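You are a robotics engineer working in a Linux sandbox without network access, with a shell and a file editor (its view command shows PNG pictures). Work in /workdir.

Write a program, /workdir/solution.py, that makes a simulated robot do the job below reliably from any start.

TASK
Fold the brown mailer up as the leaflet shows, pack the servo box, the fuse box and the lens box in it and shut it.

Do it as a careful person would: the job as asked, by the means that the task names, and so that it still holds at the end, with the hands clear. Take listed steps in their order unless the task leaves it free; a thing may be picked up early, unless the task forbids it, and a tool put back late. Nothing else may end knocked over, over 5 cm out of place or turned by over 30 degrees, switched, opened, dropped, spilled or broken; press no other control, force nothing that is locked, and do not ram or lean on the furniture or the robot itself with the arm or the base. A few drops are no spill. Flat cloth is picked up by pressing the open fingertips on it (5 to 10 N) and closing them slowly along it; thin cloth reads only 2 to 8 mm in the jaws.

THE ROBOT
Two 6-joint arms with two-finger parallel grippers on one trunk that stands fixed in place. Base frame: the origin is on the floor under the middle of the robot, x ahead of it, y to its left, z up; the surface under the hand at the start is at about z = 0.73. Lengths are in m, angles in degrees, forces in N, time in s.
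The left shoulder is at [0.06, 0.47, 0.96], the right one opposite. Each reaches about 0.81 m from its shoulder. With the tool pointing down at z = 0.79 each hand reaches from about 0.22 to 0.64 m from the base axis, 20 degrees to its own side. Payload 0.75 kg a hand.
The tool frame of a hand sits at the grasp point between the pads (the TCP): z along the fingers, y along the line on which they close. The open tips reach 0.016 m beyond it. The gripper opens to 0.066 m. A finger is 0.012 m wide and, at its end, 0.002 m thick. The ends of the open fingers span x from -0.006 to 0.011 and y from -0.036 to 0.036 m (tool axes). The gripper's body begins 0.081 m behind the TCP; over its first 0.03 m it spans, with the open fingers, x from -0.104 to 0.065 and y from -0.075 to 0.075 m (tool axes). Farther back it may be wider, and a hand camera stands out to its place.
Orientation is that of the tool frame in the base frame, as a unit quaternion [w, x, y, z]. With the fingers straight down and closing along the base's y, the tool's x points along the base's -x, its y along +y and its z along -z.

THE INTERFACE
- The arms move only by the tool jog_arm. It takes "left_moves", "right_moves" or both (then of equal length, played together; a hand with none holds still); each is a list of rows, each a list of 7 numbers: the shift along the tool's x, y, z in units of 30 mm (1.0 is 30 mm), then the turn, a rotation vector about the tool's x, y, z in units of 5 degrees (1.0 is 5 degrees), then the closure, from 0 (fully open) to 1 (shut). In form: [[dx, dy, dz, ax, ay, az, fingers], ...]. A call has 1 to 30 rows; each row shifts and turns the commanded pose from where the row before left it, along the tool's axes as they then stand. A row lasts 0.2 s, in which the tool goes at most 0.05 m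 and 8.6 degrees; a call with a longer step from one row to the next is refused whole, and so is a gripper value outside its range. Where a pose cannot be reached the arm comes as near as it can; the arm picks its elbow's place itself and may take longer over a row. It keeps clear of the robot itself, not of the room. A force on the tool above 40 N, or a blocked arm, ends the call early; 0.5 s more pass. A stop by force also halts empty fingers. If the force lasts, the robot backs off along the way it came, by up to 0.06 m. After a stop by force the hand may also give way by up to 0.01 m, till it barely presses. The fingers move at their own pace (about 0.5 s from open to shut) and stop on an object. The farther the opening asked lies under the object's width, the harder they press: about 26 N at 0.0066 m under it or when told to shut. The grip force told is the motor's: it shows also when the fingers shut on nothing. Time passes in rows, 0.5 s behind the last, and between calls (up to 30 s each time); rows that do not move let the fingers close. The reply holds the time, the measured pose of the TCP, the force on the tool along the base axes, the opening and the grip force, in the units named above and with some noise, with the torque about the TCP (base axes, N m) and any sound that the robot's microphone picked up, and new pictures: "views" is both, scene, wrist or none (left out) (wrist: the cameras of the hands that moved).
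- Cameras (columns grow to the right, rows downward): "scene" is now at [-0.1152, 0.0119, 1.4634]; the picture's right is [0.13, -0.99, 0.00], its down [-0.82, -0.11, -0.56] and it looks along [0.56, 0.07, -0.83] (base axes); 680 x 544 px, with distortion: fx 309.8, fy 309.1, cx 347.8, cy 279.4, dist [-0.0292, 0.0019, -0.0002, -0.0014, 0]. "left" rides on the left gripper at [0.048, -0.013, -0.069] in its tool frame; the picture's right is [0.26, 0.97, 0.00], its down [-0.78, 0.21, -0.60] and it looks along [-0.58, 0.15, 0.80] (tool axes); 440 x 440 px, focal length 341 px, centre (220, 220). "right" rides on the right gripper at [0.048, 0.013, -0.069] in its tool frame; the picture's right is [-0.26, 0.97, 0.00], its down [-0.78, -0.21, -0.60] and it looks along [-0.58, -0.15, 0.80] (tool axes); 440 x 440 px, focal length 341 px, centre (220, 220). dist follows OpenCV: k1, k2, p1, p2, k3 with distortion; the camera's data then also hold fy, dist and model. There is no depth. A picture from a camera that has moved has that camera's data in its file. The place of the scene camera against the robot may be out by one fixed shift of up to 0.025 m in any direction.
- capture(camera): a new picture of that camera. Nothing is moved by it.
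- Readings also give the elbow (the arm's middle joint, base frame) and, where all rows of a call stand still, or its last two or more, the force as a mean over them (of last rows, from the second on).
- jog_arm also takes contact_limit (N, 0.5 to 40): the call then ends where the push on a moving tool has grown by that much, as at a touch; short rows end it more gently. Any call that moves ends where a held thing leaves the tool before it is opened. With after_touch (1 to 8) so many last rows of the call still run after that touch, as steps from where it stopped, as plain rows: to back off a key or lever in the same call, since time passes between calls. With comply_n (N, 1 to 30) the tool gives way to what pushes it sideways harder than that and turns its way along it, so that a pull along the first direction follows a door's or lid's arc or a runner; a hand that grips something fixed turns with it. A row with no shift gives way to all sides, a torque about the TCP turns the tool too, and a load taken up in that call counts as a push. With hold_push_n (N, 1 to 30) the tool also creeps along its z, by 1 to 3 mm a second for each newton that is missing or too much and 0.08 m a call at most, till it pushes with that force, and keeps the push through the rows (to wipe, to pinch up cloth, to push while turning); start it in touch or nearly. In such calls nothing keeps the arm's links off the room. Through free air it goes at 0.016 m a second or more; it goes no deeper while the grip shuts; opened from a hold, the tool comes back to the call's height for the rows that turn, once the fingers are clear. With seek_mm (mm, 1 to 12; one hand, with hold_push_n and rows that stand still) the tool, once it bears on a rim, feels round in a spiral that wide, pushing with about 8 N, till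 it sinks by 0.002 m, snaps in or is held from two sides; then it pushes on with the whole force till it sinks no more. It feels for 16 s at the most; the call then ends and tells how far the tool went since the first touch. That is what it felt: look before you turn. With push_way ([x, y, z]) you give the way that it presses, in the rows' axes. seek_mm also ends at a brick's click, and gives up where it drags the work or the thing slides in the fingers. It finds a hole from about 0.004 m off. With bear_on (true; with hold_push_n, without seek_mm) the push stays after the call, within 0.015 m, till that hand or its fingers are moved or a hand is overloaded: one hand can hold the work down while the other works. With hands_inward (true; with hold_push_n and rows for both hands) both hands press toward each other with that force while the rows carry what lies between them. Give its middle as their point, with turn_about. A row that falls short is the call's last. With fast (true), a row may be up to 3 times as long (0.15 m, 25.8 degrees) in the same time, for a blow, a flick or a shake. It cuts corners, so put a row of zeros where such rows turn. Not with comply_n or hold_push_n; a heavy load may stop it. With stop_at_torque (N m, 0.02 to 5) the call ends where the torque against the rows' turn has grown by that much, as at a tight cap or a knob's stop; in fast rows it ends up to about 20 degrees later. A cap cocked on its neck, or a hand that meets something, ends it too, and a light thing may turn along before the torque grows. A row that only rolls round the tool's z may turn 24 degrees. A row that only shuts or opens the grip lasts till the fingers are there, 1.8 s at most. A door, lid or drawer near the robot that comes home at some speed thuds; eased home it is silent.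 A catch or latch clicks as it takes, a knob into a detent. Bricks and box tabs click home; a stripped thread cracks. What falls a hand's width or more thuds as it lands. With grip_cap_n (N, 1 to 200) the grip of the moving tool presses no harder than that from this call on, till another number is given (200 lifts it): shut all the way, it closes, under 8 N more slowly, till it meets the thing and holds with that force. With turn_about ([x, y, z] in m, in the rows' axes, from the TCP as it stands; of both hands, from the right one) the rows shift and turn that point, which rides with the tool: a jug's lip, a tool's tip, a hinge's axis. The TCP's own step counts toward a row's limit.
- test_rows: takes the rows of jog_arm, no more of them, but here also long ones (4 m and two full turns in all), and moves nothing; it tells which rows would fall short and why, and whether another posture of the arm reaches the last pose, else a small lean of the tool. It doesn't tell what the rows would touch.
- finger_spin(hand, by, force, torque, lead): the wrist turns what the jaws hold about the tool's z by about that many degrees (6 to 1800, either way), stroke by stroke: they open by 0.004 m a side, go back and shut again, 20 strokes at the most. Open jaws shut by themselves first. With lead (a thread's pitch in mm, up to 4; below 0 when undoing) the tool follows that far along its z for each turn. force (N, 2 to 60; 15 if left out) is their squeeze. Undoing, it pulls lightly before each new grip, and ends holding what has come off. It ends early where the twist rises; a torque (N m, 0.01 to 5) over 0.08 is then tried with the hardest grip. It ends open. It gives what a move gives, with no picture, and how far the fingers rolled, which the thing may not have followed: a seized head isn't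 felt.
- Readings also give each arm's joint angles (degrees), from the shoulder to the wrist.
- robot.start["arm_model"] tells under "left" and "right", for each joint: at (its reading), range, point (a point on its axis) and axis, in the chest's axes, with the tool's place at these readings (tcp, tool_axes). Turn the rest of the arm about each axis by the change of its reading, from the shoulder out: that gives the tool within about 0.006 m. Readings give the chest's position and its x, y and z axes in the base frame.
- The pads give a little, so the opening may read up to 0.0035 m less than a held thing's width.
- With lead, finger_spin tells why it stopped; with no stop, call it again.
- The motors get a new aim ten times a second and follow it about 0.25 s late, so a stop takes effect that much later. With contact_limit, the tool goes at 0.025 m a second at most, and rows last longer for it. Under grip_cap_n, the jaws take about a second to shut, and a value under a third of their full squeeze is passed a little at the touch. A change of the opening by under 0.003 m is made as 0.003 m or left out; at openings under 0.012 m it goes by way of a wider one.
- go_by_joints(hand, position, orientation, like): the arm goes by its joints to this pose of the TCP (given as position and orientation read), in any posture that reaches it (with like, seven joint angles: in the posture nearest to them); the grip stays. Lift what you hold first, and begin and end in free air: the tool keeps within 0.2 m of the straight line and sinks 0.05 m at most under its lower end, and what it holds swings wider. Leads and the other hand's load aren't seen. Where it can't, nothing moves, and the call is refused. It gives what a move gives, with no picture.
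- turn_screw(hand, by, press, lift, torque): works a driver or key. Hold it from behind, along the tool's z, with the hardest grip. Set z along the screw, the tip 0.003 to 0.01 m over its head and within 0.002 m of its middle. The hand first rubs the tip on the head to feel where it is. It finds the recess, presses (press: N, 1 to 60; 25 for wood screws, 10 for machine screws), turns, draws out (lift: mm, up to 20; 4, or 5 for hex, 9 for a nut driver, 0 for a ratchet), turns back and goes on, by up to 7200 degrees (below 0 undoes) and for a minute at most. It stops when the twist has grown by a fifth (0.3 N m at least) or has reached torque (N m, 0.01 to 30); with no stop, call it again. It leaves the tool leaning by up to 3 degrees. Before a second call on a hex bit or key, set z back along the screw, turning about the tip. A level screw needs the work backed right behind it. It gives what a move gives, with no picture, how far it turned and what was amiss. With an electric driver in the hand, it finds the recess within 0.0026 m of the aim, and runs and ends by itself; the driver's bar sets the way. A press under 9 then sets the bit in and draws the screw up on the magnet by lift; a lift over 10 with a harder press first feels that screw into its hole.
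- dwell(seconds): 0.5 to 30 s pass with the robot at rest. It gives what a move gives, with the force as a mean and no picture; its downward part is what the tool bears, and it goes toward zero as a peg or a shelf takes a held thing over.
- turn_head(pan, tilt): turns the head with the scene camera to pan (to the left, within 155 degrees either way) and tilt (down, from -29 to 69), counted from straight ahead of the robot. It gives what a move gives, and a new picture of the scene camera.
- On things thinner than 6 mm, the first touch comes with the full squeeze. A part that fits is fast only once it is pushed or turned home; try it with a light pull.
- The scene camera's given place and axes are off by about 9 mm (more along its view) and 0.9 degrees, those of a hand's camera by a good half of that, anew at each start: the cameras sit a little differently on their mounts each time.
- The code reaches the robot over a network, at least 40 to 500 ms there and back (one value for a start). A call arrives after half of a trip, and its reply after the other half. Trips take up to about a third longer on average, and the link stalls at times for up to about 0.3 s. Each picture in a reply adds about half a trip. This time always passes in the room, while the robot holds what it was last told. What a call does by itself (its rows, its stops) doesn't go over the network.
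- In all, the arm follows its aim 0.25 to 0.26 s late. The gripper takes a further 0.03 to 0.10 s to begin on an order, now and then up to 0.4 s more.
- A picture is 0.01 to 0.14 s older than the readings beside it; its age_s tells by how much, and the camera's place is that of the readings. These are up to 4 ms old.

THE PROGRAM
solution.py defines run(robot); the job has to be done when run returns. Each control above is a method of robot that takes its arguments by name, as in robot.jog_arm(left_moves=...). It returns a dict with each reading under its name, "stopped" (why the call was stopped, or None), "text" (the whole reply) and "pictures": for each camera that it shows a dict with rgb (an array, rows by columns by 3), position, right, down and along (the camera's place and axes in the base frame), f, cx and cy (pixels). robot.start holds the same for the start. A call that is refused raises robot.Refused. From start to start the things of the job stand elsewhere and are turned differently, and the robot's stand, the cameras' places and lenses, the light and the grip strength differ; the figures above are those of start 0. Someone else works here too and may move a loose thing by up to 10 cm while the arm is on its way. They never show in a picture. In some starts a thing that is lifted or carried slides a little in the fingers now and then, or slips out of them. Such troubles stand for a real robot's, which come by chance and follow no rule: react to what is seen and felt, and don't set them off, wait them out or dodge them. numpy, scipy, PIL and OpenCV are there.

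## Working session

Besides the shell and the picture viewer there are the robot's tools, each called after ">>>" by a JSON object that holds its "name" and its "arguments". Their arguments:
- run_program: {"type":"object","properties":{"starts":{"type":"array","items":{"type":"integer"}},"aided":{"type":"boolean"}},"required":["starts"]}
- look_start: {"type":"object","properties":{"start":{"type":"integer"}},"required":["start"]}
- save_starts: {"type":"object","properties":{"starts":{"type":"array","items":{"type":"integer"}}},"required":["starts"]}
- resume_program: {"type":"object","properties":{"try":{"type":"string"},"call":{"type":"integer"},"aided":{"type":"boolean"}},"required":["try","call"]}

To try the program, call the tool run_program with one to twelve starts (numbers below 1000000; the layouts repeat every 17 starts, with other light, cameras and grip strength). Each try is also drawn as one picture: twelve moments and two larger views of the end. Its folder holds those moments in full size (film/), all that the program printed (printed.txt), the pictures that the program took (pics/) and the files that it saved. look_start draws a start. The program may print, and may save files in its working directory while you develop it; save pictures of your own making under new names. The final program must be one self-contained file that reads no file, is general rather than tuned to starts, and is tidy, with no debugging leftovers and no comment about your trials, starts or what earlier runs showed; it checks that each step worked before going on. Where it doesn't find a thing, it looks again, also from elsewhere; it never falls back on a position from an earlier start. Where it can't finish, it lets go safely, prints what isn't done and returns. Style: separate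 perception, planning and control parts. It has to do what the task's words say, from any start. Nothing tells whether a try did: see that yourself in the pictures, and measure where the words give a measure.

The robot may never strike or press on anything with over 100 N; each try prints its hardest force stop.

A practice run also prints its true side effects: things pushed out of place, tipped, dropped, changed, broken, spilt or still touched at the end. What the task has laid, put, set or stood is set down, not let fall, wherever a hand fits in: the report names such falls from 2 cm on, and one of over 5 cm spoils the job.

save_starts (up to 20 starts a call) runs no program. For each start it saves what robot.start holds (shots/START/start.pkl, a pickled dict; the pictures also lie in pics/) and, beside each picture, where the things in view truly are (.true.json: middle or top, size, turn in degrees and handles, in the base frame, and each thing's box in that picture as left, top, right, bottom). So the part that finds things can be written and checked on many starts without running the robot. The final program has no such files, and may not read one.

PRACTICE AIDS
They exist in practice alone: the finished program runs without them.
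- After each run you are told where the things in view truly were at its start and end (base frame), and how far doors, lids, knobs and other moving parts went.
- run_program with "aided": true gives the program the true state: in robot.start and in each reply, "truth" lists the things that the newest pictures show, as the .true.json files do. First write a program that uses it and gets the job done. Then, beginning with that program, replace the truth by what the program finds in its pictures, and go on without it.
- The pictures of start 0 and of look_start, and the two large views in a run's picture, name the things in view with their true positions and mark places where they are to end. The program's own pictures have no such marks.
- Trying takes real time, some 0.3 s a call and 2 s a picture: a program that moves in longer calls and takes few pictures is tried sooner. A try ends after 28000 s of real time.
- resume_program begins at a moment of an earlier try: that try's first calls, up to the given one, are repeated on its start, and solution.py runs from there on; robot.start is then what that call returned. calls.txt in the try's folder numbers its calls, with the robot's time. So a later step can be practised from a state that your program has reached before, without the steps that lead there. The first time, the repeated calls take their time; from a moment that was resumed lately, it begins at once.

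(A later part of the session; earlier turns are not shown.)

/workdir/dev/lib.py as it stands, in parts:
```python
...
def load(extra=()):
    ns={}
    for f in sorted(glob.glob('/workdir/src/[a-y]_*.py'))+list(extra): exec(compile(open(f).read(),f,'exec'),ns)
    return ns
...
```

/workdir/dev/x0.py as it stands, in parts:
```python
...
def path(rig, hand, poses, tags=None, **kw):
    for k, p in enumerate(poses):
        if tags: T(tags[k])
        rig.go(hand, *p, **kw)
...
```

```bash
cd /workdir; bash dev/L 0 9999 170 | grep -v route; cat > /tmp/t.py <<'EOF'
import sys; sys.path.insert(0,'/workdir/dev')
from lib import *
L=pickle.load(open(sorted(glob.glob('/workdir/runs/*'))[-1]+'/log.pkl','rb'))
ims=[p['rgb'] for e in L for k,p in e['reply']['pictures'].items() if k!='scene']
ims+=[ims[0]*0]*(6-len(ims))
cv2.imwrite('/tmp/a.png',np.vstack([np.hstack(ims[:3]),np.hstack(ims[3:6])])[...,::-1])
EOF
python3 /tmp/t.py
```

```text
/workdir/runs/076_start4
#185  M390,6,6 f=60 b=61 li=23 rfe=97 rbe=88 ri=20 right
#186  l:-18,166,93 e-1,-1,-0 F-5,5,2 w65.6/0 M390,6,6 f=60 b=61 lfe=94 lbe=89 li=23 rfe=97 rbe=88 ri=20
#187  M390,6,6 f=60 b=61 lfe=94 lbe=89 li=23 rfe=97 rbe=88 ri=20 left
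#188  l:2,35,116 e-1,18,-5 F-5,8,0 w65.6/0 M390,6,6 f=60 b=61 lfe=94 lbe=89 rfe=97 rbe=88 ri=20
#189  l:3,16,121 e-0,-1,-0 F-4,6,0 w65.6/0 M390,6,6 f=60 b=61 lfe=94 lbe=89 rfe=97 rbe=88 ri=20
#190  M390,6,6 f=60 b=61 lfe=94 lbe=89 rfe=97 rbe=88 ri=20 left
#191  l:21,64,161 e2,-1,1 F6,-7,-2 w65.6/0 M390,6,6 f=60 b=61 lfe=94 lbe=89 rfe=97 rbe=88 ri=20
#192  M390,6,6 f=60 b=61 lfe=94 lbe=89 rfe=97 rbe=88 ri=20 left
#193  l:4,85,133 e-3,-3,3 F3,-3,2 w65.6/0 M390,6,6 f=60 b=61 lfe=94 lbe=89 rfe=97 rbe=88 ri=20
#194  l:10,94,127 e-4,3,-4 F-3,4,2 w65.6/0 M390,6,6 f=60 b=61 lfe=94 lbe=89 rfe=97 rbe=88 ri=20
#195  l:15,89,132 e0,-1,0 F2,-2,2 w65.6/0 M390,6,6 f=60 b=61 lfe=94 lbe=89 rfe=96 rbe=88 ri=20
#196  M390,6,6 f=60 b=61 lfe=94 lbe=89 rfe=96 rbe=88 ri=20 left
#197  l:-39,84,114 e33,6,6 F3,-5,-2 w65.6/0 M390,6,6 f=60 b=61 lfe=94 lbe=89 rfe=96 rbe=88 ri=20
#198  l:-76,77,109 e0,-2,-0 F5,-6,-3 w65.6/0 M390,6,6 f=60 b=61 lfe=94 lbe=89 rfe=96 rbe=88 ri=20
#199  M390,6,6 f=60 b=61 lfe=94 lbe=89 rfe=96 rbe=88 ri=20 left
#200  M390,6,6 f=60 b=61 lfe=94 lbe=89 rfe=96 rbe=88 ri=20 scene
```

View /tmp/a.png

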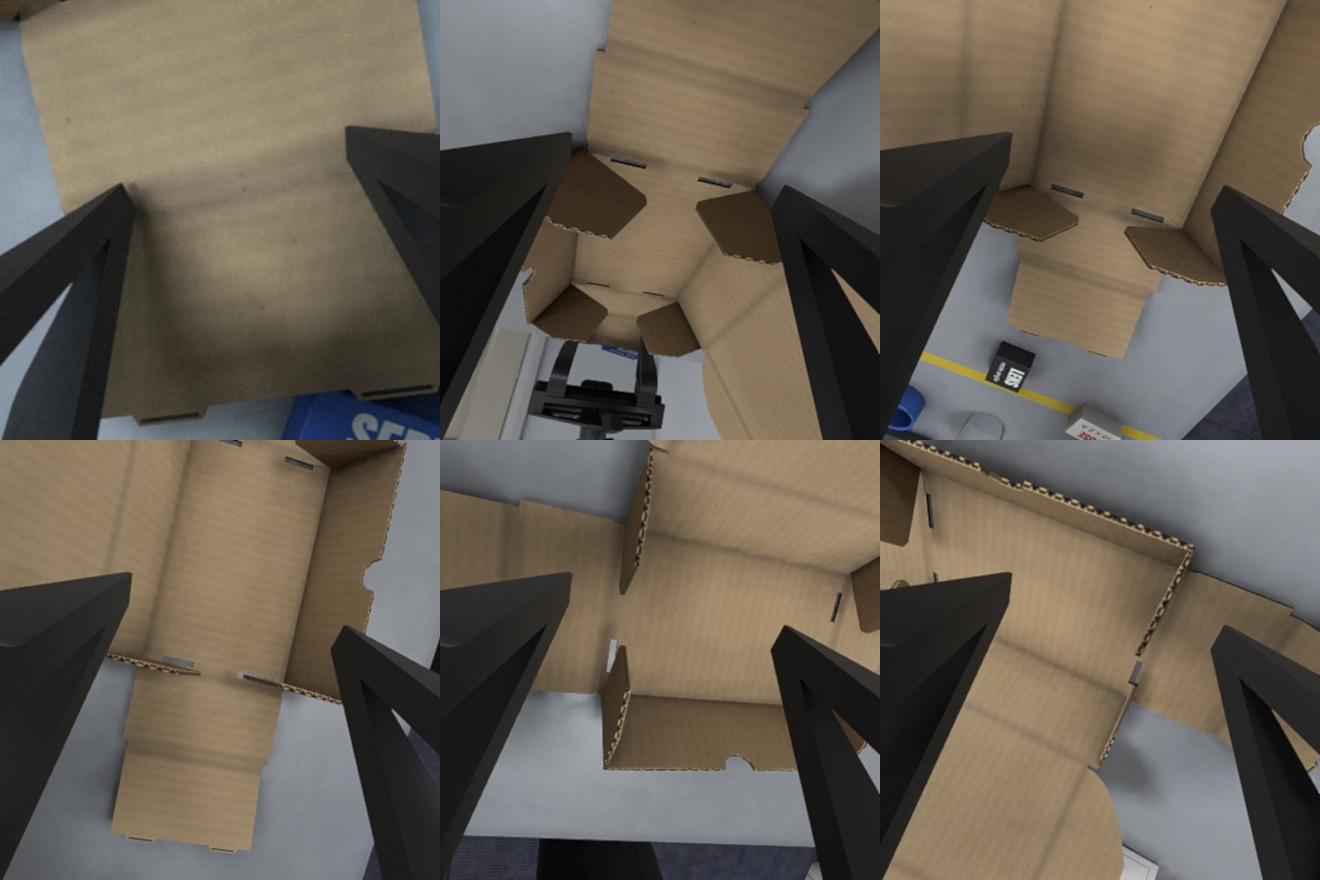

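```bash
cd /workdir; ls; wc -l src/*.py dev/*.py; cat src/a_geom.py src/b_model.py
```

```text
__pycache__
dev
pics
runs
shots
solution.py
src
start0
   137 src/a_geom.py
    99 src/b_model.py
   262 src/c_belief.py
   193 src/k_control.py
   135 src/m_plan.py
    20 dev/base.py
    18 dev/cal0.py
    74 dev/cal1.py
    26 dev/cal2.py
    37 dev/cal3.py
    36 dev/e1.py
    25 dev/e2.py
    20 dev/f1.py
    23 dev/ff.py
    92 dev/hook.py
    18 dev/kin.py
    27 dev/kin0.py
    31 dev/lib.py
    86 dev/lib0.py
    45 dev/lib1.py
    16 dev/maps.py
    10 dev/mk.py
    13 dev/mont.py
    46 dev/opt.py
    13 dev/plot.py
    22 dev/stiff.py
   204 dev/x0.py
     4 dev/x1.py
    16 dev/x2.py
    34 dev/x3.py
    31 dev/x4.py
    39 dev/x5.py
    25 dev/x6.py
    39 dev/x7.py
    38 dev/x8.py
    20 dev/x9.py
    22 dev/xa.py
    28 dev/xb.py
    18 dev/xc.py
     6 dev/xd.py
  2048 total
import heapq
import re
from collections import namedtuple

import cv2
import numpy as np
from scipy.ndimage import map_coordinates
from scipy.spatial import ConvexHull, cKDTree
from scipy.spatial.transform import Rotation

# ----------------------------------------------------------------------------
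# Geometry and arm kinematics
# ----------------------------------------------------------------------------

MM = 0.001
TABLE = 0.73
X, Y, Z = np.eye(3)
DOWN = np.diag([-1.0, 1.0, -1.0])
SIDE = {"left": 1, "right": -1}
OTHER = {"left": "right", "right": "left"}


class Failure(Exception):
    """A step that cannot be completed."""


def vec(*values):
    return np.array(values, float)


def turn(axis, angle):
    """Rotation matrix about a unit axis (radians)."""
    k = np.array([[0, -axis[2], axis[1]], [axis[2], 0, -axis[0]], [-axis[1], axis[0], 0]])
    return np.eye(3) + np.sin(angle) * k + (1 - np.cos(angle)) * k @ k


def rot(axis, degrees):
    return turn(axis, np.radians(degrees))


def from_rotvec(v):
    angle = np.linalg.norm(v)
    return turn(v / angle, angle) if angle > 1e-12 else np.eye(3)


def to_rotvec(matrix):
    return Rotation.from_matrix(matrix).as_rotvec()


def wrap(angle, period=2 * np.pi):
    return (angle + period / 2) % period - period / 2


SHOULDER = {"left": vec(0.06, 0.47, 0.96), "right": vec(0.06, -0.47, 0.96)}
UPPER_ARM, UPPER_ARM_SKEW = np.hypot(0.05955, 0.3), np.arctan2(0.05955, 0.3)
FOREARM, WRIST_TO_TCP = 0.3, 0.1997
FLANGE = np.array([[0, 0, 1.0], [0, 1, 0], [-1, 0, 0]])


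def chain(hand, q):
    """Tool position, tool axes, and a point and the axis of each joint."""
    shoulder, waist = SHOULDER[hand], turn(Z, q[0])
    elbow = shoulder + waist @ turn(Y, q[1] + UPPER_ARM_SKEW) @ (UPPER_ARM * Z)
    forearm = waist @ turn(Y, q[1] + q[2] - np.pi / 2)
    wrist = elbow + FOREARM * forearm[:, 0]
    rolled = forearm @ turn(X, q[3])
    axes = rolled @ turn(Y, q[4]) @ turn(X, q[5]) @ FLANGE
    points = np.array([shoulder, shoulder, elbow, wrist, wrist, wrist])
    directions = np.array([Z, waist[:, 1], waist[:, 1], forearm[:, 0], rolled[:, 1], axes[:, 2]])
    return wrist + WRIST_TO_TCP * axes[:, 2], axes, points, directions


def inverse_kinematics(hand, position, axes, near):
    """The joint angles nearest to `near` that give this tool pose, or None."""
    d = position - WRIST_TO_TCP * axes[:, 2] - SHOULDER[hand]
    cosine = (d @ d - UPPER_ARM ** 2 - FOREARM ** 2) / (2 * UPPER_ARM * FOREARM)
    if abs(cosine) > 1:
        return None
    bend, waist = np.arccos(cosine), np.arctan2(d[1], d[0])
    shoulder = (np.arctan2(np.hypot(d[0], d[1]), d[2]) - UPPER_ARM_SKEW
                - np.arctan2(FOREARM * np.sin(bend), UPPER_ARM + FOREARM * cosine))
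    elbow = bend + UPPER_ARM_SKEW
    m = (turn(Z, waist) @ turn(Y, shoulder + elbow - np.pi / 2)).T @ axes @ FLANGE.T
    roll, pitch, spin = np.arctan2(m[1, 0], -m[2, 0]), np.arccos(np.clip(m[0, 0], -1, 1)), np.arctan2(m[0, 1], m[0, 2])
    options = [near + wrap(vec(waist, shoulder, elbow, *wrist) - near)
               for wrist in ((roll, pitch, spin), (roll + np.pi, -pitch, spin + np.pi))]
    return min(options, key=lambda q: np.abs(q - near).sum())


def upright_joints(hand, position, axes):
    """The joint angles for a tool pose with the wrist bent the usual way and not wound up, or None."""
    q = inverse_kinematics(hand, position, axes, vec(0, 0, 1.5, 0, 1, 0))
    return q if q is None or q[4] > 0 else wrap(q * (1, 1, 1, 1, -1, 1) + (0, 0, 0, np.pi, 0, np.pi))


def read_pose(reply, hand):
    w, x, y, z = reply[hand + "_orientation"]
    return vec(*reply[hand + "_position"]), Rotation.from_quat([x, y, z, w]).as_matrix()


def read_joints(reply, hand):
    """Joint angles as the motors read them, refined by the finer reading of the tool's pose."""
    j, s = np.radians(reply[hand + "_joint angles"]), -SIDE[hand]
    coarse = vec(s * j[0], j[1], j[3], s * j[4], j[5], s * j[6])
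    fine = inverse_kinematics(hand, *read_pose(reply, hand), coarse)
    return coarse if fine is None else fine


def box_corners(low, high):
    return np.array([(x, y, z) for x in (low[0], high[0]) for y in (low[1], high[1]) for z in (low[2], high[2])]) * MM


def surface_points(corners, spacing):
    """Points spread over the convex hull of some corners."""
    points = []
    for a, b, c in corners[ConvexHull(corners).simplices]:
        n = int(np.ceil(max(np.linalg.norm(d) for d in (b - a, c - a, c - b)) / spacing))
        points += [a + (b - a) * i / n + (c - a) * j / n for i in range(n + 1) for j in range(n + 1 - i)]
    points = np.vstack([corners, points])
    return points[np.union1d(np.unique(np.round(points / spacing), axis=0, return_index=True)[1], range(len(corners)))]


# The hand, as convex solids in the tool frame. A finger's y counts from the inner face of its tip.
TIP = vec(1.5, 0, 17) * MM
FULL_OPENING = 0.066
FINGER = np.vstack([box_corners((x0, y0, z), (x1, y1, z))[::2] for z, x0, x1, y0, y1 in (
    (17, -4, 7.5, 0, 1.5), (-33, -19, 23, 5, 25), (-52, -26, 32, 7, 28), (-72, -17, 20, 8, 28))])
HAND_BODY = [box_corners((-20, -75, -95), (22, 75, -71)), box_corners((-42, -22, -130), (32, 22, -92)),
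             box_corners((-36, -36, -215), (36, 36, -130)), box_corners((-104, -24, -134), (-42, 24, -92)),
             box_corners((43, -25, -89), (65, 25, -68))]
FINGER_POINTS = surface_points(FINGER, 3 * MM)
BODY_POINTS = np.vstack([surface_points(part, 8 * MM) for part in HAND_BODY])


def both_fingers(points, opening):
    return [(points + Y * opening / 2) * (1, s, 1) for s in (1, -1)]


# ----------------------------------------------------------------------------
# The mailer: a tree of rigid panels. Its frame stands on the table under the
# middle of the floor, with u toward the lid, v to the left and z up.
# ----------------------------------------------------------------------------

CARD = 3 * MM


class Panel:
    """One panel as it lies in the flat blank; a positive fold lifts it off the table."""

    def __init__(self, parent, hinge, outward, outline):
        self.parent = parent
        self.hinge = vec(hinge[0] * MM, hinge[1] * MM, CARD / 2)
        self.outward = vec(*outward, 0)
        self.axis = np.cross(self.outward, Z)
        self.outline = np.array([(u * MM, v * MM, CARD / 2) for u, v in outline])


def mirrored(half):
    return half + [(u, -v) for u, v in reversed(half)]


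def make_panels():
    panels = {
        "floor": Panel(None, (0, 0), (1, 0), mirrored([(-56.5, 93), (56.5, 93)])),
        "front": Panel("floor", (-56.5, 0), (-1, 0),
                       mirrored([(-106, 4), (-110, 9.5), (-115.7, 11.5), (-115.7, 89.7), (-56.5, 89.7)])),
        "back": Panel("floor", (56.5, 0), (1, 0), mirrored([(56.5, 89.7), (115.8, 89.7)])),
        "lid": Panel("back", (115.8, 0), (1, 0), mirrored([(115.8, 82), (225.5, 82)])),
        "tuck": Panel("lid", (225.5, 0), (1, 0),
                      mirrored([(225.5, 78), (260.3, 78), (269, 74.7), (275.3, 68.7), (279.3, 60)])),
    }
    ear = [(60.4, 89.7), (60.4, 137), (64.5, 141.5), (98.6, 141.5), (112.3, 116.6), (114.6, 89.7)]
    wing = [(118.8, 82), (121.7, 95), (128.3, 104.8), (137.6, 114), (147.9, 122), (165.5, 132.4),
            (202.4, 132.4), (220.3, 82)]
    inner = [(-54, 159), (-51.3, 216), (-41, 216), (-39, 219), (-20, 219), (-18, 216)]
    inner += [(-u, v) for u, v in reversed(inner)]
    for side, s in SIDE.items():
        for name, parent, v, outline in (
                ("front ear", "front", 89.7, [(-u, v) for u, v in ear]),
                ("back ear", "back", 89.7, ear),
                ("wing", "lid", 82, wing),
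                ("outer", "floor", 93, [(-58, 93), (-58, 152.3), (58, 152.3), (58, 93)]),
                ("top", side + " outer", 152.3, [(-54.3, 152.3), (-54, 159), (54, 159), (54.3, 152.3)]),
                ("inner", side + " top", 159, inner)):
            panels[f"{side} {name}"] = Panel(parent, (0, s * v), (0, s), [(a, s * b) for a, b in outline])
    return panels


PANELS = make_panels()
HINGES = list(PANELS)[1:]


def lineage(name):
    """The hinges between the floor and this panel."""
    return [] if name == "floor" else lineage(PANELS[name].parent) + [name]


def panel_frames(origin, axes, folds):
    """For each panel the rotation and shift that take its flat coordinates to the base frame."""
    frames = {"floor": (axes, origin)}
    for name in HINGES:
        panel = PANELS[name]
        rotation, shift = frames[panel.parent]
        folded = rotation @ turn(panel.axis, folds[name])
        frames[name] = folded, shift + (rotation - folded) @ panel.hinge
    return frames


def inside_outline(outline, points):
    """Which points lie within a polygon (first two coordinates)."""
    a, b = outline[:, None, :2], np.roll(outline, -1, 0)[:, None, :2]
    u, v = points[..., 0], points[..., 1]
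    crosses = (a[..., 1] > v) != (b[..., 1] > v)
    along = (v - a[..., 1]) / np.where(crosses, b[..., 1] - a[..., 1], 1)
    return (crosses & (u < a[..., 0] + along * (b[..., 0] - a[..., 0]))).sum(0) % 2 == 1


def rim_samples(spacing=4 * MM):
    """Points along the cut edges: panel, flat place, outward normal, and free room beyond."""
    samples = []
    for name, panel in PANELS.items():
        for a, b in zip(panel.outline, np.roll(panel.outline, -1, 0)):
            length = np.linalg.norm(b - a)
            if length < 6 * MM:
                continue
            normal = np.cross((b - a) / length, Z)
            if inside_outline(panel.outline, ((a + b) / 2 + 0.3 * MM * normal)[None])[0]:
                normal = -normal
            count = int(length / spacing)
            samples += [(name, a + (b - a) * (k + 1) / (count + 1), normal) for k in range(count)]
    names, points, normals = (np.array(column) for column in zip(*samples))
    covered = [np.any([inside_outline(p.outline, points + reach * normals) for p in PANELS.values()], 0)
               for reach in (0.5 * MM, 4 * MM)]
    keep = ~covered[0]
    return names[keep], points[keep], normals[keep], ~covered[1][keep]
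```

```bash
cd /workdir; cat src/c_belief.py
```

```text
# ----------------------------------------------------------------------------
# Perception
# ----------------------------------------------------------------------------

class View:
    """A picture with the readings that belong to it."""

    def __init__(self, name, reply):
        picture = reply["pictures"][name]
        self.name, self.rgb = name, np.ascontiguousarray(picture["rgb"])
        self.focal = vec(picture["f"], picture.get("fy", picture["f"]))
        self.centre = vec(picture["cx"], picture["cy"])
        self.dist = picture.get("dist", np.zeros(5))
        self.position = vec(*picture["position"])
        self.axes = Rotation.from_matrix(np.array([picture[k] for k in ("right", "down", "along")]).T).as_matrix()
        self.joints = {hand: read_joints(reply, hand) for hand in SIDE}
        self.opening = {hand: reply[hand + "_gripper_width"] for hand in SIDE}
        if name in SIDE:
            position, axes = read_pose(reply, name)
            self.position, self.axes = axes.T @ (self.position - position), axes.T @ self.axes
        self.smooth = cv2.GaussianBlur(self.rgb.astype(np.float32), (0, 0), 0.8)


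class Camera:
    """A view's camera at an estimated pose."""

    def __init__(self, view, position, axes):
        self.view, self.position, self.axes = view, position, axes

    def depth(self, points):
        return (points - self.position) @ self.axes[:, 2]

    def project(self, points):
        local = (points - self.position) @ self.axes
        p = local[..., :2] / np.maximum(local[..., 2:], 0.005)
        k1, k2, p1, p2 = self.view.dist[:4]
        if k1:
            p = np.clip(p, -2, 2)
            x, y, r2 = p[..., 0], p[..., 1], (p * p).sum(-1)
            p = p * (1 + k1 * r2 + k2 * r2 * r2)[..., None] + np.stack(
                [2 * p1 * x * y + p2 * (r2 + 2 * x * x), p1 * (r2 + 2 * y * y) + 2 * p2 * x * y], -1)
        return p * self.view.focal + self.view.centre

    def gradient(self, points, normals):
        """How many pixels along `normals` the points' pictures move for each metre that they move."""
        here = self.project(points)
        return np.stack([((self.project(points + 1e-5 * d) - here) * normals).sum(-1) / 1e-5 for d in (X, Y, Z)], -1)


POSE = slice(0, 3)
FOLD = {name: 3 + k for k, name in enumerate(HINGES)}
ZEROS = {"left": slice(19, 25), "right": slice(25, 31)}
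MOUNT = {"left": slice(31, 37), "right": slice(37, 43), "scene": slice(43, 49)}
JITTER = slice(49, 55)


class Belief:
    """Gaussian estimate of the mailer's pose and folds, the joints' zero errors and the cameras' mounts.

    The last six entries hold the pose error of the one picture that is being fitted.
    """

    def __init__(self):
        self.x = np.zeros(JITTER.stop)
        spread = np.full(JITTER.stop, 1e-4)
        spread[POSE] = 0.3, 0.3, 1.0
        for hand in SIDE:
            spread[ZEROS[hand]] = np.radians([1.2, 0.7, 0.7, 3.5, 2.0, 3.0])
            spread[MOUNT[hand]] = [4 * MM] * 3 + [0.007] * 3
        spread[MOUNT["scene"]] = [15 * MM] * 3 + [0.012] * 3
        self.cov = np.diag(spread ** 2)

    def copy(self):
        other = Belief()
        other.x, other.cov = self.x.copy(), self.cov.copy()
        return other

    def reset(self, index, value, spread):
        self.x[index] = value
        self.cov[index, :] = 0
        self.cov[:, index] = 0
        self.loosen(index, spread)

    def loosen(self, index, spread):
        extra = np.zeros(len(self.x))
        extra[index] = np.square(spread)
        self.cov += np.diag(extra)

    def spread(self, index):
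        return np.sqrt(np.diag(self.cov)[index])

    @property
    def origin(self):
        return vec(self.x[0], self.x[1], TABLE)

    @property
    def axes(self):
        return turn(Z, self.x[2])

    def fold(self, name):
        return np.degrees(self.x[FOLD[name]])

    def frames(self, folds=None):
        angles = {name: self.x[k] for name, k in FOLD.items()}
        angles.update({name: np.radians(angle) for name, angle in (folds or {}).items()})
        return panel_frames(self.origin, self.axes, angles)

    def point(self, u, v, z, panel="floor", folds=None):
        """Where a point of a panel is, given in flat coordinates (mm); `folds` overrides angles."""
        rotation, shift = self.frames(folds)[panel]
        return rotation @ vec(u, v, z) * MM + shift

    def arm(self, hand, joints):
        return chain(hand, joints + self.x[ZEROS[hand]])

    def camera(self, view):
        mount, jitter = self.x[MOUNT[view.name]], self.x[JITTER]
        position, axes = view.position + mount[:3], from_rotvec(mount[3:]) @ view.axes
        if view.name in SIDE:
            tool, tool_axes = self.arm(view.name, view.joints[view.name])[:2]
            position, axes = tool + tool_axes @ position, tool_axes @ axes
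        return Camera(view, position + jitter[:3], from_rotvec(jitter[3:]) @ axes)

    def jacobian(self, view, panels, points, gradients):
        """Change of measurements with the state, given their gradients in the places of panel points."""
        rows = np.zeros((len(points), len(self.x)))

        def swing(pivot, axis):
            return (np.cross(axis, points - pivot) * gradients).sum(1)

        rows[:, :2], rows[:, 2] = gradients[:, :2], swing(self.origin, Z)
        frames = self.frames()
        for name, column in FOLD.items():
            moved = np.isin(panels, [p for p in PANELS if name in lineage(p)])
            rotation, shift = frames[name]
            rows[:, column] = moved * swing(rotation @ PANELS[name].hinge + shift, rotation @ PANELS[name].axis)
        eye, carrier = self.camera(view).position, np.eye(3)
        if view.name in SIDE:
            _, carrier, pivots, directions = self.arm(view.name, view.joints[view.name])
            rows[:, ZEROS[view.name]] = -np.stack([swing(*joint) for joint in zip(pivots, directions)], 1)
        for columns, axes in ((MOUNT[view.name], carrier), (JITTER, np.eye(3))):
            rows[:, columns] = -np.hstack([gradients @ axes, np.cross(points - eye, gradients) @ axes])
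        return rows


def robot_mask(belief, view):
    """The pixels that the hands and forearms may cover."""
    camera, mask = belief.camera(view), np.zeros(view.rgb.shape[:2], np.uint8)
    for hand in SIDE:
        tool, axes, pivots, _ = belief.arm(hand, view.joints[hand])
        parts = both_fingers(FINGER, view.opening[hand])
        solids = [tool + part @ axes.T for part in (parts if hand == view.name else parts + HAND_BODY)]
        if hand != view.name:
            solids.append(np.vstack([pivots[k] + box_corners([-30] * 3, [30] * 3) for k in (2, 3)]))
        for solid in solids:
            between = np.vstack([(solid[:, None] * t + solid * (1 - t)).reshape(-1, 3) for t in (0.2, 0.5, 1)])
            between = between[camera.depth(between) > 0.015]
            if len(between):
                cv2.fillConvexPoly(mask, cv2.convexHull(camera.project(between).astype(np.int32)), 1)
    dark = view.smooth.max(2) < 75
    near = cv2.dilate(mask, np.ones((41, 41), np.uint8)) > 0
    solid_dark = cv2.morphologyEx((dark & near).astype(np.uint8), cv2.MORPH_OPEN, np.ones((7, 7), np.uint8))
    return cv2.dilate(mask | solid_dark, np.ones((9, 9), np.uint8))


def card_mask(view):
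    """The pixels that have the colour of brown card."""
    red, green, blue = np.moveaxis(np.log(view.smooth + 4), 2, 0)
    warmth = red - blue
    return (warmth > 0.24) & (warmth < 0.85) & (red - green > 0.12 * warmth) & (red - green < 0.62 * warmth)


class TableMap:
    """A grid over the table, seen from above; rows run along x and columns along y."""

    def __init__(self, cell):
        self.cell, self.corner = cell, vec(0.05, -0.5)
        rows, columns = np.mgrid[0:int(0.75 / cell), 0:int(1.15 / cell)]
        self.places = self.corner + cell * np.stack([rows, columns], -1)

    def sample(self, camera, image, height):
        points = np.dstack([self.places, np.full(self.places.shape[:2], TABLE + height)])
        pixels = np.where(camera.depth(points)[..., None] > 0.03, camera.project(points), -9)
        return cv2.remap(image.astype(np.float32), pixels.astype(np.float32), None, cv2.INTER_LINEAR)


def match_blank(belief, view, yaws):
    """Where the flat blank seems to lie in a view: x, y, yaw and the share of it that is matched."""
    grid, half = TableMap(4 * MM), 78
    evidence = np.where(robot_mask(belief, view) | (view.smooth.max(2) < 60), 0, np.where(card_mask(view), 1, -1))
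    evidence = np.pad(grid.sample(belief.camera(view), evidence, CARD), half)
    best = (-np.inf,)
    for yaw in yaws:
        shape = np.zeros((2 * half + 1,) * 2, np.uint8)
        for panel in PANELS.values():
            cells = (panel.outline @ turn(Z, yaw).T)[:, 1::-1] / grid.cell + half
            cv2.fillPoly(shape, [np.round(16 * cells).astype(np.int32)], 1, shift=4)
        template = 2 * shape.astype(np.float32) - cv2.dilate(shape, np.ones((13, 13), np.uint8))
        scores = cv2.matchTemplate(evidence, template, cv2.TM_CCORR) / np.abs(template).sum()
        cell = np.unravel_index(np.argmax(scores), scores.shape)
        best = max(best, (scores[cell], *grid.places[cell], yaw))
    return vec(*best[1:]), best[0]


RIM_PANELS, RIM_POINTS, RIM_NORMALS, RIM_OPEN = rim_samples()


def find_steps(image, mask, pixels, normals, reach):
    """Offsets along the normals at which the image falls most steeply, and which of them are clear."""
    offsets = np.arange(-np.ceil(reach.max()) - 3, np.ceil(reach.max()) + 3.1, 0.5)
    line = pixels[:, None] + offsets[:, None] * normals[:, None]
    where = [line[..., 1], line[..., 0]]
    values = np.where(map_coordinates(mask, where, order=0, cval=1), np.nan, map_coordinates(image, where, order=1))
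    fall, offsets = np.nan_to_num(values[:, :-6] - values[:, 6:]), offsets[3:-3]
    score = fall * np.exp(-0.5 * (offsets / reach[:, None]) ** 2) * (np.abs(offsets) < reach[:, None] + 1)
    peak = np.clip(score.argmax(1), 1, len(offsets) - 2)
    before, at, after = (fall[np.arange(len(pixels)), peak + k] for k in (-1, 0, 1))
    fine = np.clip(0.5 * (before - after) / np.minimum(before - 2 * at + after, -1e-6), -1, 1)
    return offsets[peak] + 0.5 * fine, (at > 14) & (before > 0) & (after > 0)


def fit_blank(belief, view, seen_at=None):
    """The belief after fitting the flat blank's outline in a view, and the number of edge points that agree.

    `seen_at` is the pose that the blank seems to have in this view; the fit begins there.
    """
    prior = belief.copy()
    prior.reset(JITTER, 0, [0.5 * MM] * 3 + [0.002] * 3)
    fit, information = prior.copy(), np.linalg.inv(prior.cov)
    mask, image = robot_mask(prior, view), view.smooth[..., 0] - view.smooth[..., 2]
    panels, flat, outward = RIM_PANELS[RIM_OPEN], RIM_POINTS[RIM_OPEN] + Z * CARD / 2, RIM_NORMALS[RIM_OPEN]
    agreeing = 0
    for reach in (14, 14, 10, 7, 5, 3, 3):
        camera, points = fit.camera(view), fit.origin + flat @ fit.axes.T
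        guess, axes = points, fit.axes
        if seen_at is not None:
            axes = turn(Z, seen_at[2])
            guess, seen_at = vec(*seen_at[:2], TABLE) + flat @ axes.T, None
        pixels = camera.project(guess)
        tangents = camera.project(guess + 1e-4 * np.cross(Z, outward) @ axes.T) - pixels
        normals = tangents[:, ::-1] * (-1, 1) / (np.linalg.norm(tangents, axis=1, keepdims=True) + 1e-12)
        normals *= np.sign(((camera.project(guess + 1e-4 * outward @ axes.T) - pixels) * normals).sum(1))[:, None]
        offsets, good = find_steps(image, mask, pixels, normals, np.full(len(pixels), reach))
        good &= camera.depth(guess) > 0.03
        if good.sum() < 25:
            return belief, 0
        edges, normals = (pixels + offsets[:, None] * normals)[good], normals[good]
        noise, errors = max(0.5, reach / 5), offsets[good]
        for _ in range(3):
            weights = 0.25 / (noise ** 2 + errors ** 2)
            camera, points = fit.camera(view), fit.origin + flat[good] @ fit.axes.T
            errors = ((edges - camera.project(points)) * normals).sum(1)
            rows = fit.jacobian(view, panels[good], points, camera.gradient(points, normals))
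            fit.cov = np.linalg.inv(information + rows.T @ (weights[:, None] * rows))
            step = fit.cov @ (rows.T @ (weights * errors) - information @ (fit.x - prior.x))
            fit.x += step
            errors = errors - rows @ step
        agreeing = int((np.abs(errors) < 1.2).sum())
    fit.reset(JITTER, 0, 1e-4)
    return fit, agreeing
```

```bash
cd /workdir; cat src/k_control.py
```

```text
# ----------------------------------------------------------------------------
# Control
# ----------------------------------------------------------------------------

Pose = namedtuple("Pose", "position axes grip")
SAG_PER_METRE = np.radians([0, 2.65, 1.3, 5.5, 5.5, 0])
UNLOADED_PLAY = np.radians([0.3, 0.22, 0.29, 0.22, 0.13, 0.34])
JOINT_STIFFNESS = vec(55, 265, 227, 37, 37, 10)


def at_tip(point, axes, grip=1.0, finger=0):
    """The pose that puts a fingertip at a point; finger is +1 or -1 along the tool's y, 0 for between."""
    return Pose(point - axes @ (TIP + Y * finger * FULL_OPENING / 2 * (1 - grip)), axes, grip)


def shifted(pose, by):
    return pose._replace(position=pose.position + by)


def blend(a, b, share):
    swing = from_rotvec(share * to_rotvec(a.axes.T @ b.axes))
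    return Pose(a.position + share * (b.position - a.position), a.axes @ swing, b.grip)


def steps_between(a, b, step, step_angle):
    angle = np.degrees(np.linalg.norm(to_rotvec(a.axes.T @ b.axes)))
    return max(1, int(np.ceil(max(np.linalg.norm(b.position - a.position) / step, angle / step_angle) - 1e-6)))


def subdivide(paths, step, step_angle):
    """The paths of one or two hands, cut together into short steps; their first poses are left out."""
    length = max(len(path) for path in paths.values())
    paths = {hand: path + path[-1:] * (length - len(path)) for hand, path in paths.items()}
    fine = {hand: [] for hand in paths}
    for k in range(1, length):
        count = max(steps_between(path[k - 1], path[k], step, step_angle) for path in paths.values())
        for hand, path in paths.items():
            fine[hand] += [blend(path[k - 1], path[k], (i + 1) / count) for i in range(count)]
    return fine


def jog_row(a, b):
    shift = a.axes.T @ (b.position - a.position) / 0.03
    swing = np.degrees(to_rotvec(a.axes.T @ b.axes)) / 5
    return [float(value) for value in (*shift, *swing, b.grip)]


class Arm:
    """What an arm was last told: the true pose wanted, and the command that makes up for its errors.

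    `push` is the force that the hand is to exert at `pusher`, a point in the tool's frame.
    """

    def __init__(self, hand, goal, command, joints):
        self.hand, self.goal, self.command, self.joints = hand, goal, command, joints
        self.slack, self.push, self.pusher = np.zeros(6), np.zeros(3), TIP
        self.carrying = False

    def command_for(self, pose, zeros):
        true = inverse_kinematics(self.hand, pose.position, pose.axes, self.joints + zeros)
        if true is None:
            raise Failure(f"the {self.hand} arm cannot reach {np.round(pose.position, 3)}")
        tool, axes, pivots, directions = chain(self.hand, true)
        sag = SAG_PER_METRE * (directions * np.cross(tool - 0.12 * axes[:, 2] - pivots, -Z)).sum(1)
        torques = (directions * np.cross(tool + axes @ self.pusher - pivots, self.push)).sum(1)
        joints = true - zeros + torques / JOINT_STIFFNESS
        play = UNLOADED_PLAY + 0.42 * np.abs(sag)
        self.slack = np.clip(self.slack + 6 * (joints - self.joints), -play, play)
        self.joints, self.goal = joints, pose
        return Pose(*chain(self.hand, joints + self.slack - sag)[:2], pose.grip)


class Rig:
    """Moves the hands in true coordinates, with the calibration held in the belief."""

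    def __init__(self, robot):
        self.robot, self.reply, self.belief, self.arms = robot, robot.start, Belief(), {}
        for hand in SIDE:
            self.resync(hand, 0.0)

    def call(self, name, **arguments):
        reply = getattr(self.robot, name)(**arguments)
        self.reply = {**self.reply, "pictures": {}, **reply}
        return self.reply

    def resync(self, hand, grip, command=None):
        """Takes the arm's command to be its measured pose, as it is after a stop."""
        command = command or Pose(*read_pose(self.reply, hand), grip)
        self.arms[hand] = Arm(hand, self.pose(hand, grip), command, read_joints(self.reply, hand))

    def pose(self, hand, grip=None):
        tool = self.belief.arm(hand, read_joints(self.reply, hand))[:2]
        return Pose(*tool, self.arms[hand].goal.grip if grip is None else grip)

    def goal(self, hand):
        return self.arms[hand].goal

    def opening(self, hand):
        return self.reply[hand + "_gripper_width"]

    def tip(self, hand, finger=0):
        position, axes, _ = self.pose(hand)
        return position + axes @ (TIP + Y * finger * self.opening(hand) / 2)

    def force(self, hand):
        return vec(*self.reply[hand + "_contact_force"])

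    def lag(self, hand):
        return self.pose(hand).position - self.goal(hand).position

    def jump(self, hand, pose):
        """Goes by the joints to a pose in free air; the command is then known exactly."""
        self.command_by_joints(hand, pose)
        self.resync(hand, self.goal(hand).grip, self.arms[hand].command)

    def command_by_joints(self, hand, pose):
        x, y, z, w = Rotation.from_matrix(pose.axes).as_quat()
        self.call("go_by_joints", hand=hand, position=[float(c) for c in pose.position],
                  orientation=[float(c) for c in (w, x, y, z)])
        self.arms[hand].command = pose._replace(grip=self.arms[hand].command.grip)

    def move(self, paths, step=0.03, step_angle=6.5, hold=0, **options):
        """Moves one or both hands along straight lines through poses."""
        wanted = subdivide({h: [self.goal(h)] + list(path) for h, path in paths.items()}, step, step_angle)
        commands = {h: [self.arms[h].command_for(p, self.belief.x[ZEROS[h]]) for p in path]
                    for h, path in wanted.items()}
        self.follow({h: path + path[-1:] * hold for h, path in commands.items()}, options)

    def follow(self, commands, options):
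        while any(commands.values()):
            commands = subdivide({h: [self.arms[h].command] + path for h, path in commands.items()}, 0.048, 8.4)
            played = self.play({h: path[:30] for h, path in commands.items()}, options)
            commands = {h: path[played:] for h, path in commands.items()}

    def play(self, commands, options):
        """Sends one call's worth of commands and tells how many of them were carried out."""
        rows = {h + "_moves": [jog_row(a, b) for a, b in zip([self.arms[h].command] + path, path)]
                for h, path in commands.items()}
        reply = self.call("jog_arm", **rows, **options)
        stop = reply["stopped"] or ("out of reach" if "out of reach" in reply["text"] else "")
        row = re.search(r"stopped in row (\d+)", reply["text"])
        played = int(row.group(1)) if row else max(len(path) for path in commands.values())
        for hand, path in commands.items():
            self.arms[hand].command = path[played - 1]
        if "left the tool" in stop and not any(self.arms[hand].carrying for hand in commands):
            self.take_up_again(commands)
        elif stop:
            for hand in SIDE:
                self.resync(hand, self.arms[hand].command.grip)
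            raise Failure(f"a move was cut short ({stop})")
        return played

    def take_up_again(self, moving):
        """Restores the commands that a harmless stop has reset to where the hands then were."""
        wanted = {hand: arm.command for hand, arm in self.arms.items()}
        for hand, arm in self.arms.items():
            arm.command = Pose(*read_pose(self.reply, hand), wanted[hand].grip)
            if hand not in moving:
                self.follow({hand: [wanted[hand]]}, {})
        for hand in moving:
            self.command_by_joints(hand, wanted[hand])

    def swing(self, hand, pose):
        """The poses on the way to a pose when all joints turn evenly."""
        start, end = (upright_joints(hand, p.position, p.axes) for p in (self.goal(hand), pose))
        if start is None or end is None:
            raise Failure(f"the {hand} arm cannot reach {np.round(pose.position, 3)}")
        shares = np.linspace(0, 1, 2 + int(np.degrees(np.abs(end - start).max()) / 6))[1:]
        return [Pose(*chain(hand, start + share * (end - start))[:2], pose.grip) for share in shares]

    def go(self, hand, *poses, **options):
        return self.move({hand: poses}, **options)

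    def shift(self, hand, by, **options):
        return self.go(hand, shifted(self.goal(hand), by), **options)

    def grip(self, hand, grip, hold=2, **options):
        return self.go(hand, self.goal(hand)._replace(grip=grip), hold=hold, **options)

    def press(self, hands, force, finger=0):
        """Makes hands push down with a force at their fingertips; 0 lets go."""
        for hand in hands:
            self.arms[hand].pusher = TIP + Y * finger * self.opening(hand) / 2
        start = {hand: self.arms[hand].push for hand in hands}
        for share in (0.4, 1.0) if force else (1.0,):
            for hand in hands:
                self.arms[hand].push = start[hand] + share * (-Z * force - start[hand])
            self.move({hand: [self.goal(hand)] for hand in hands})

    def view(self, camera):
        return View(camera, self.call("capture", camera=camera))
```

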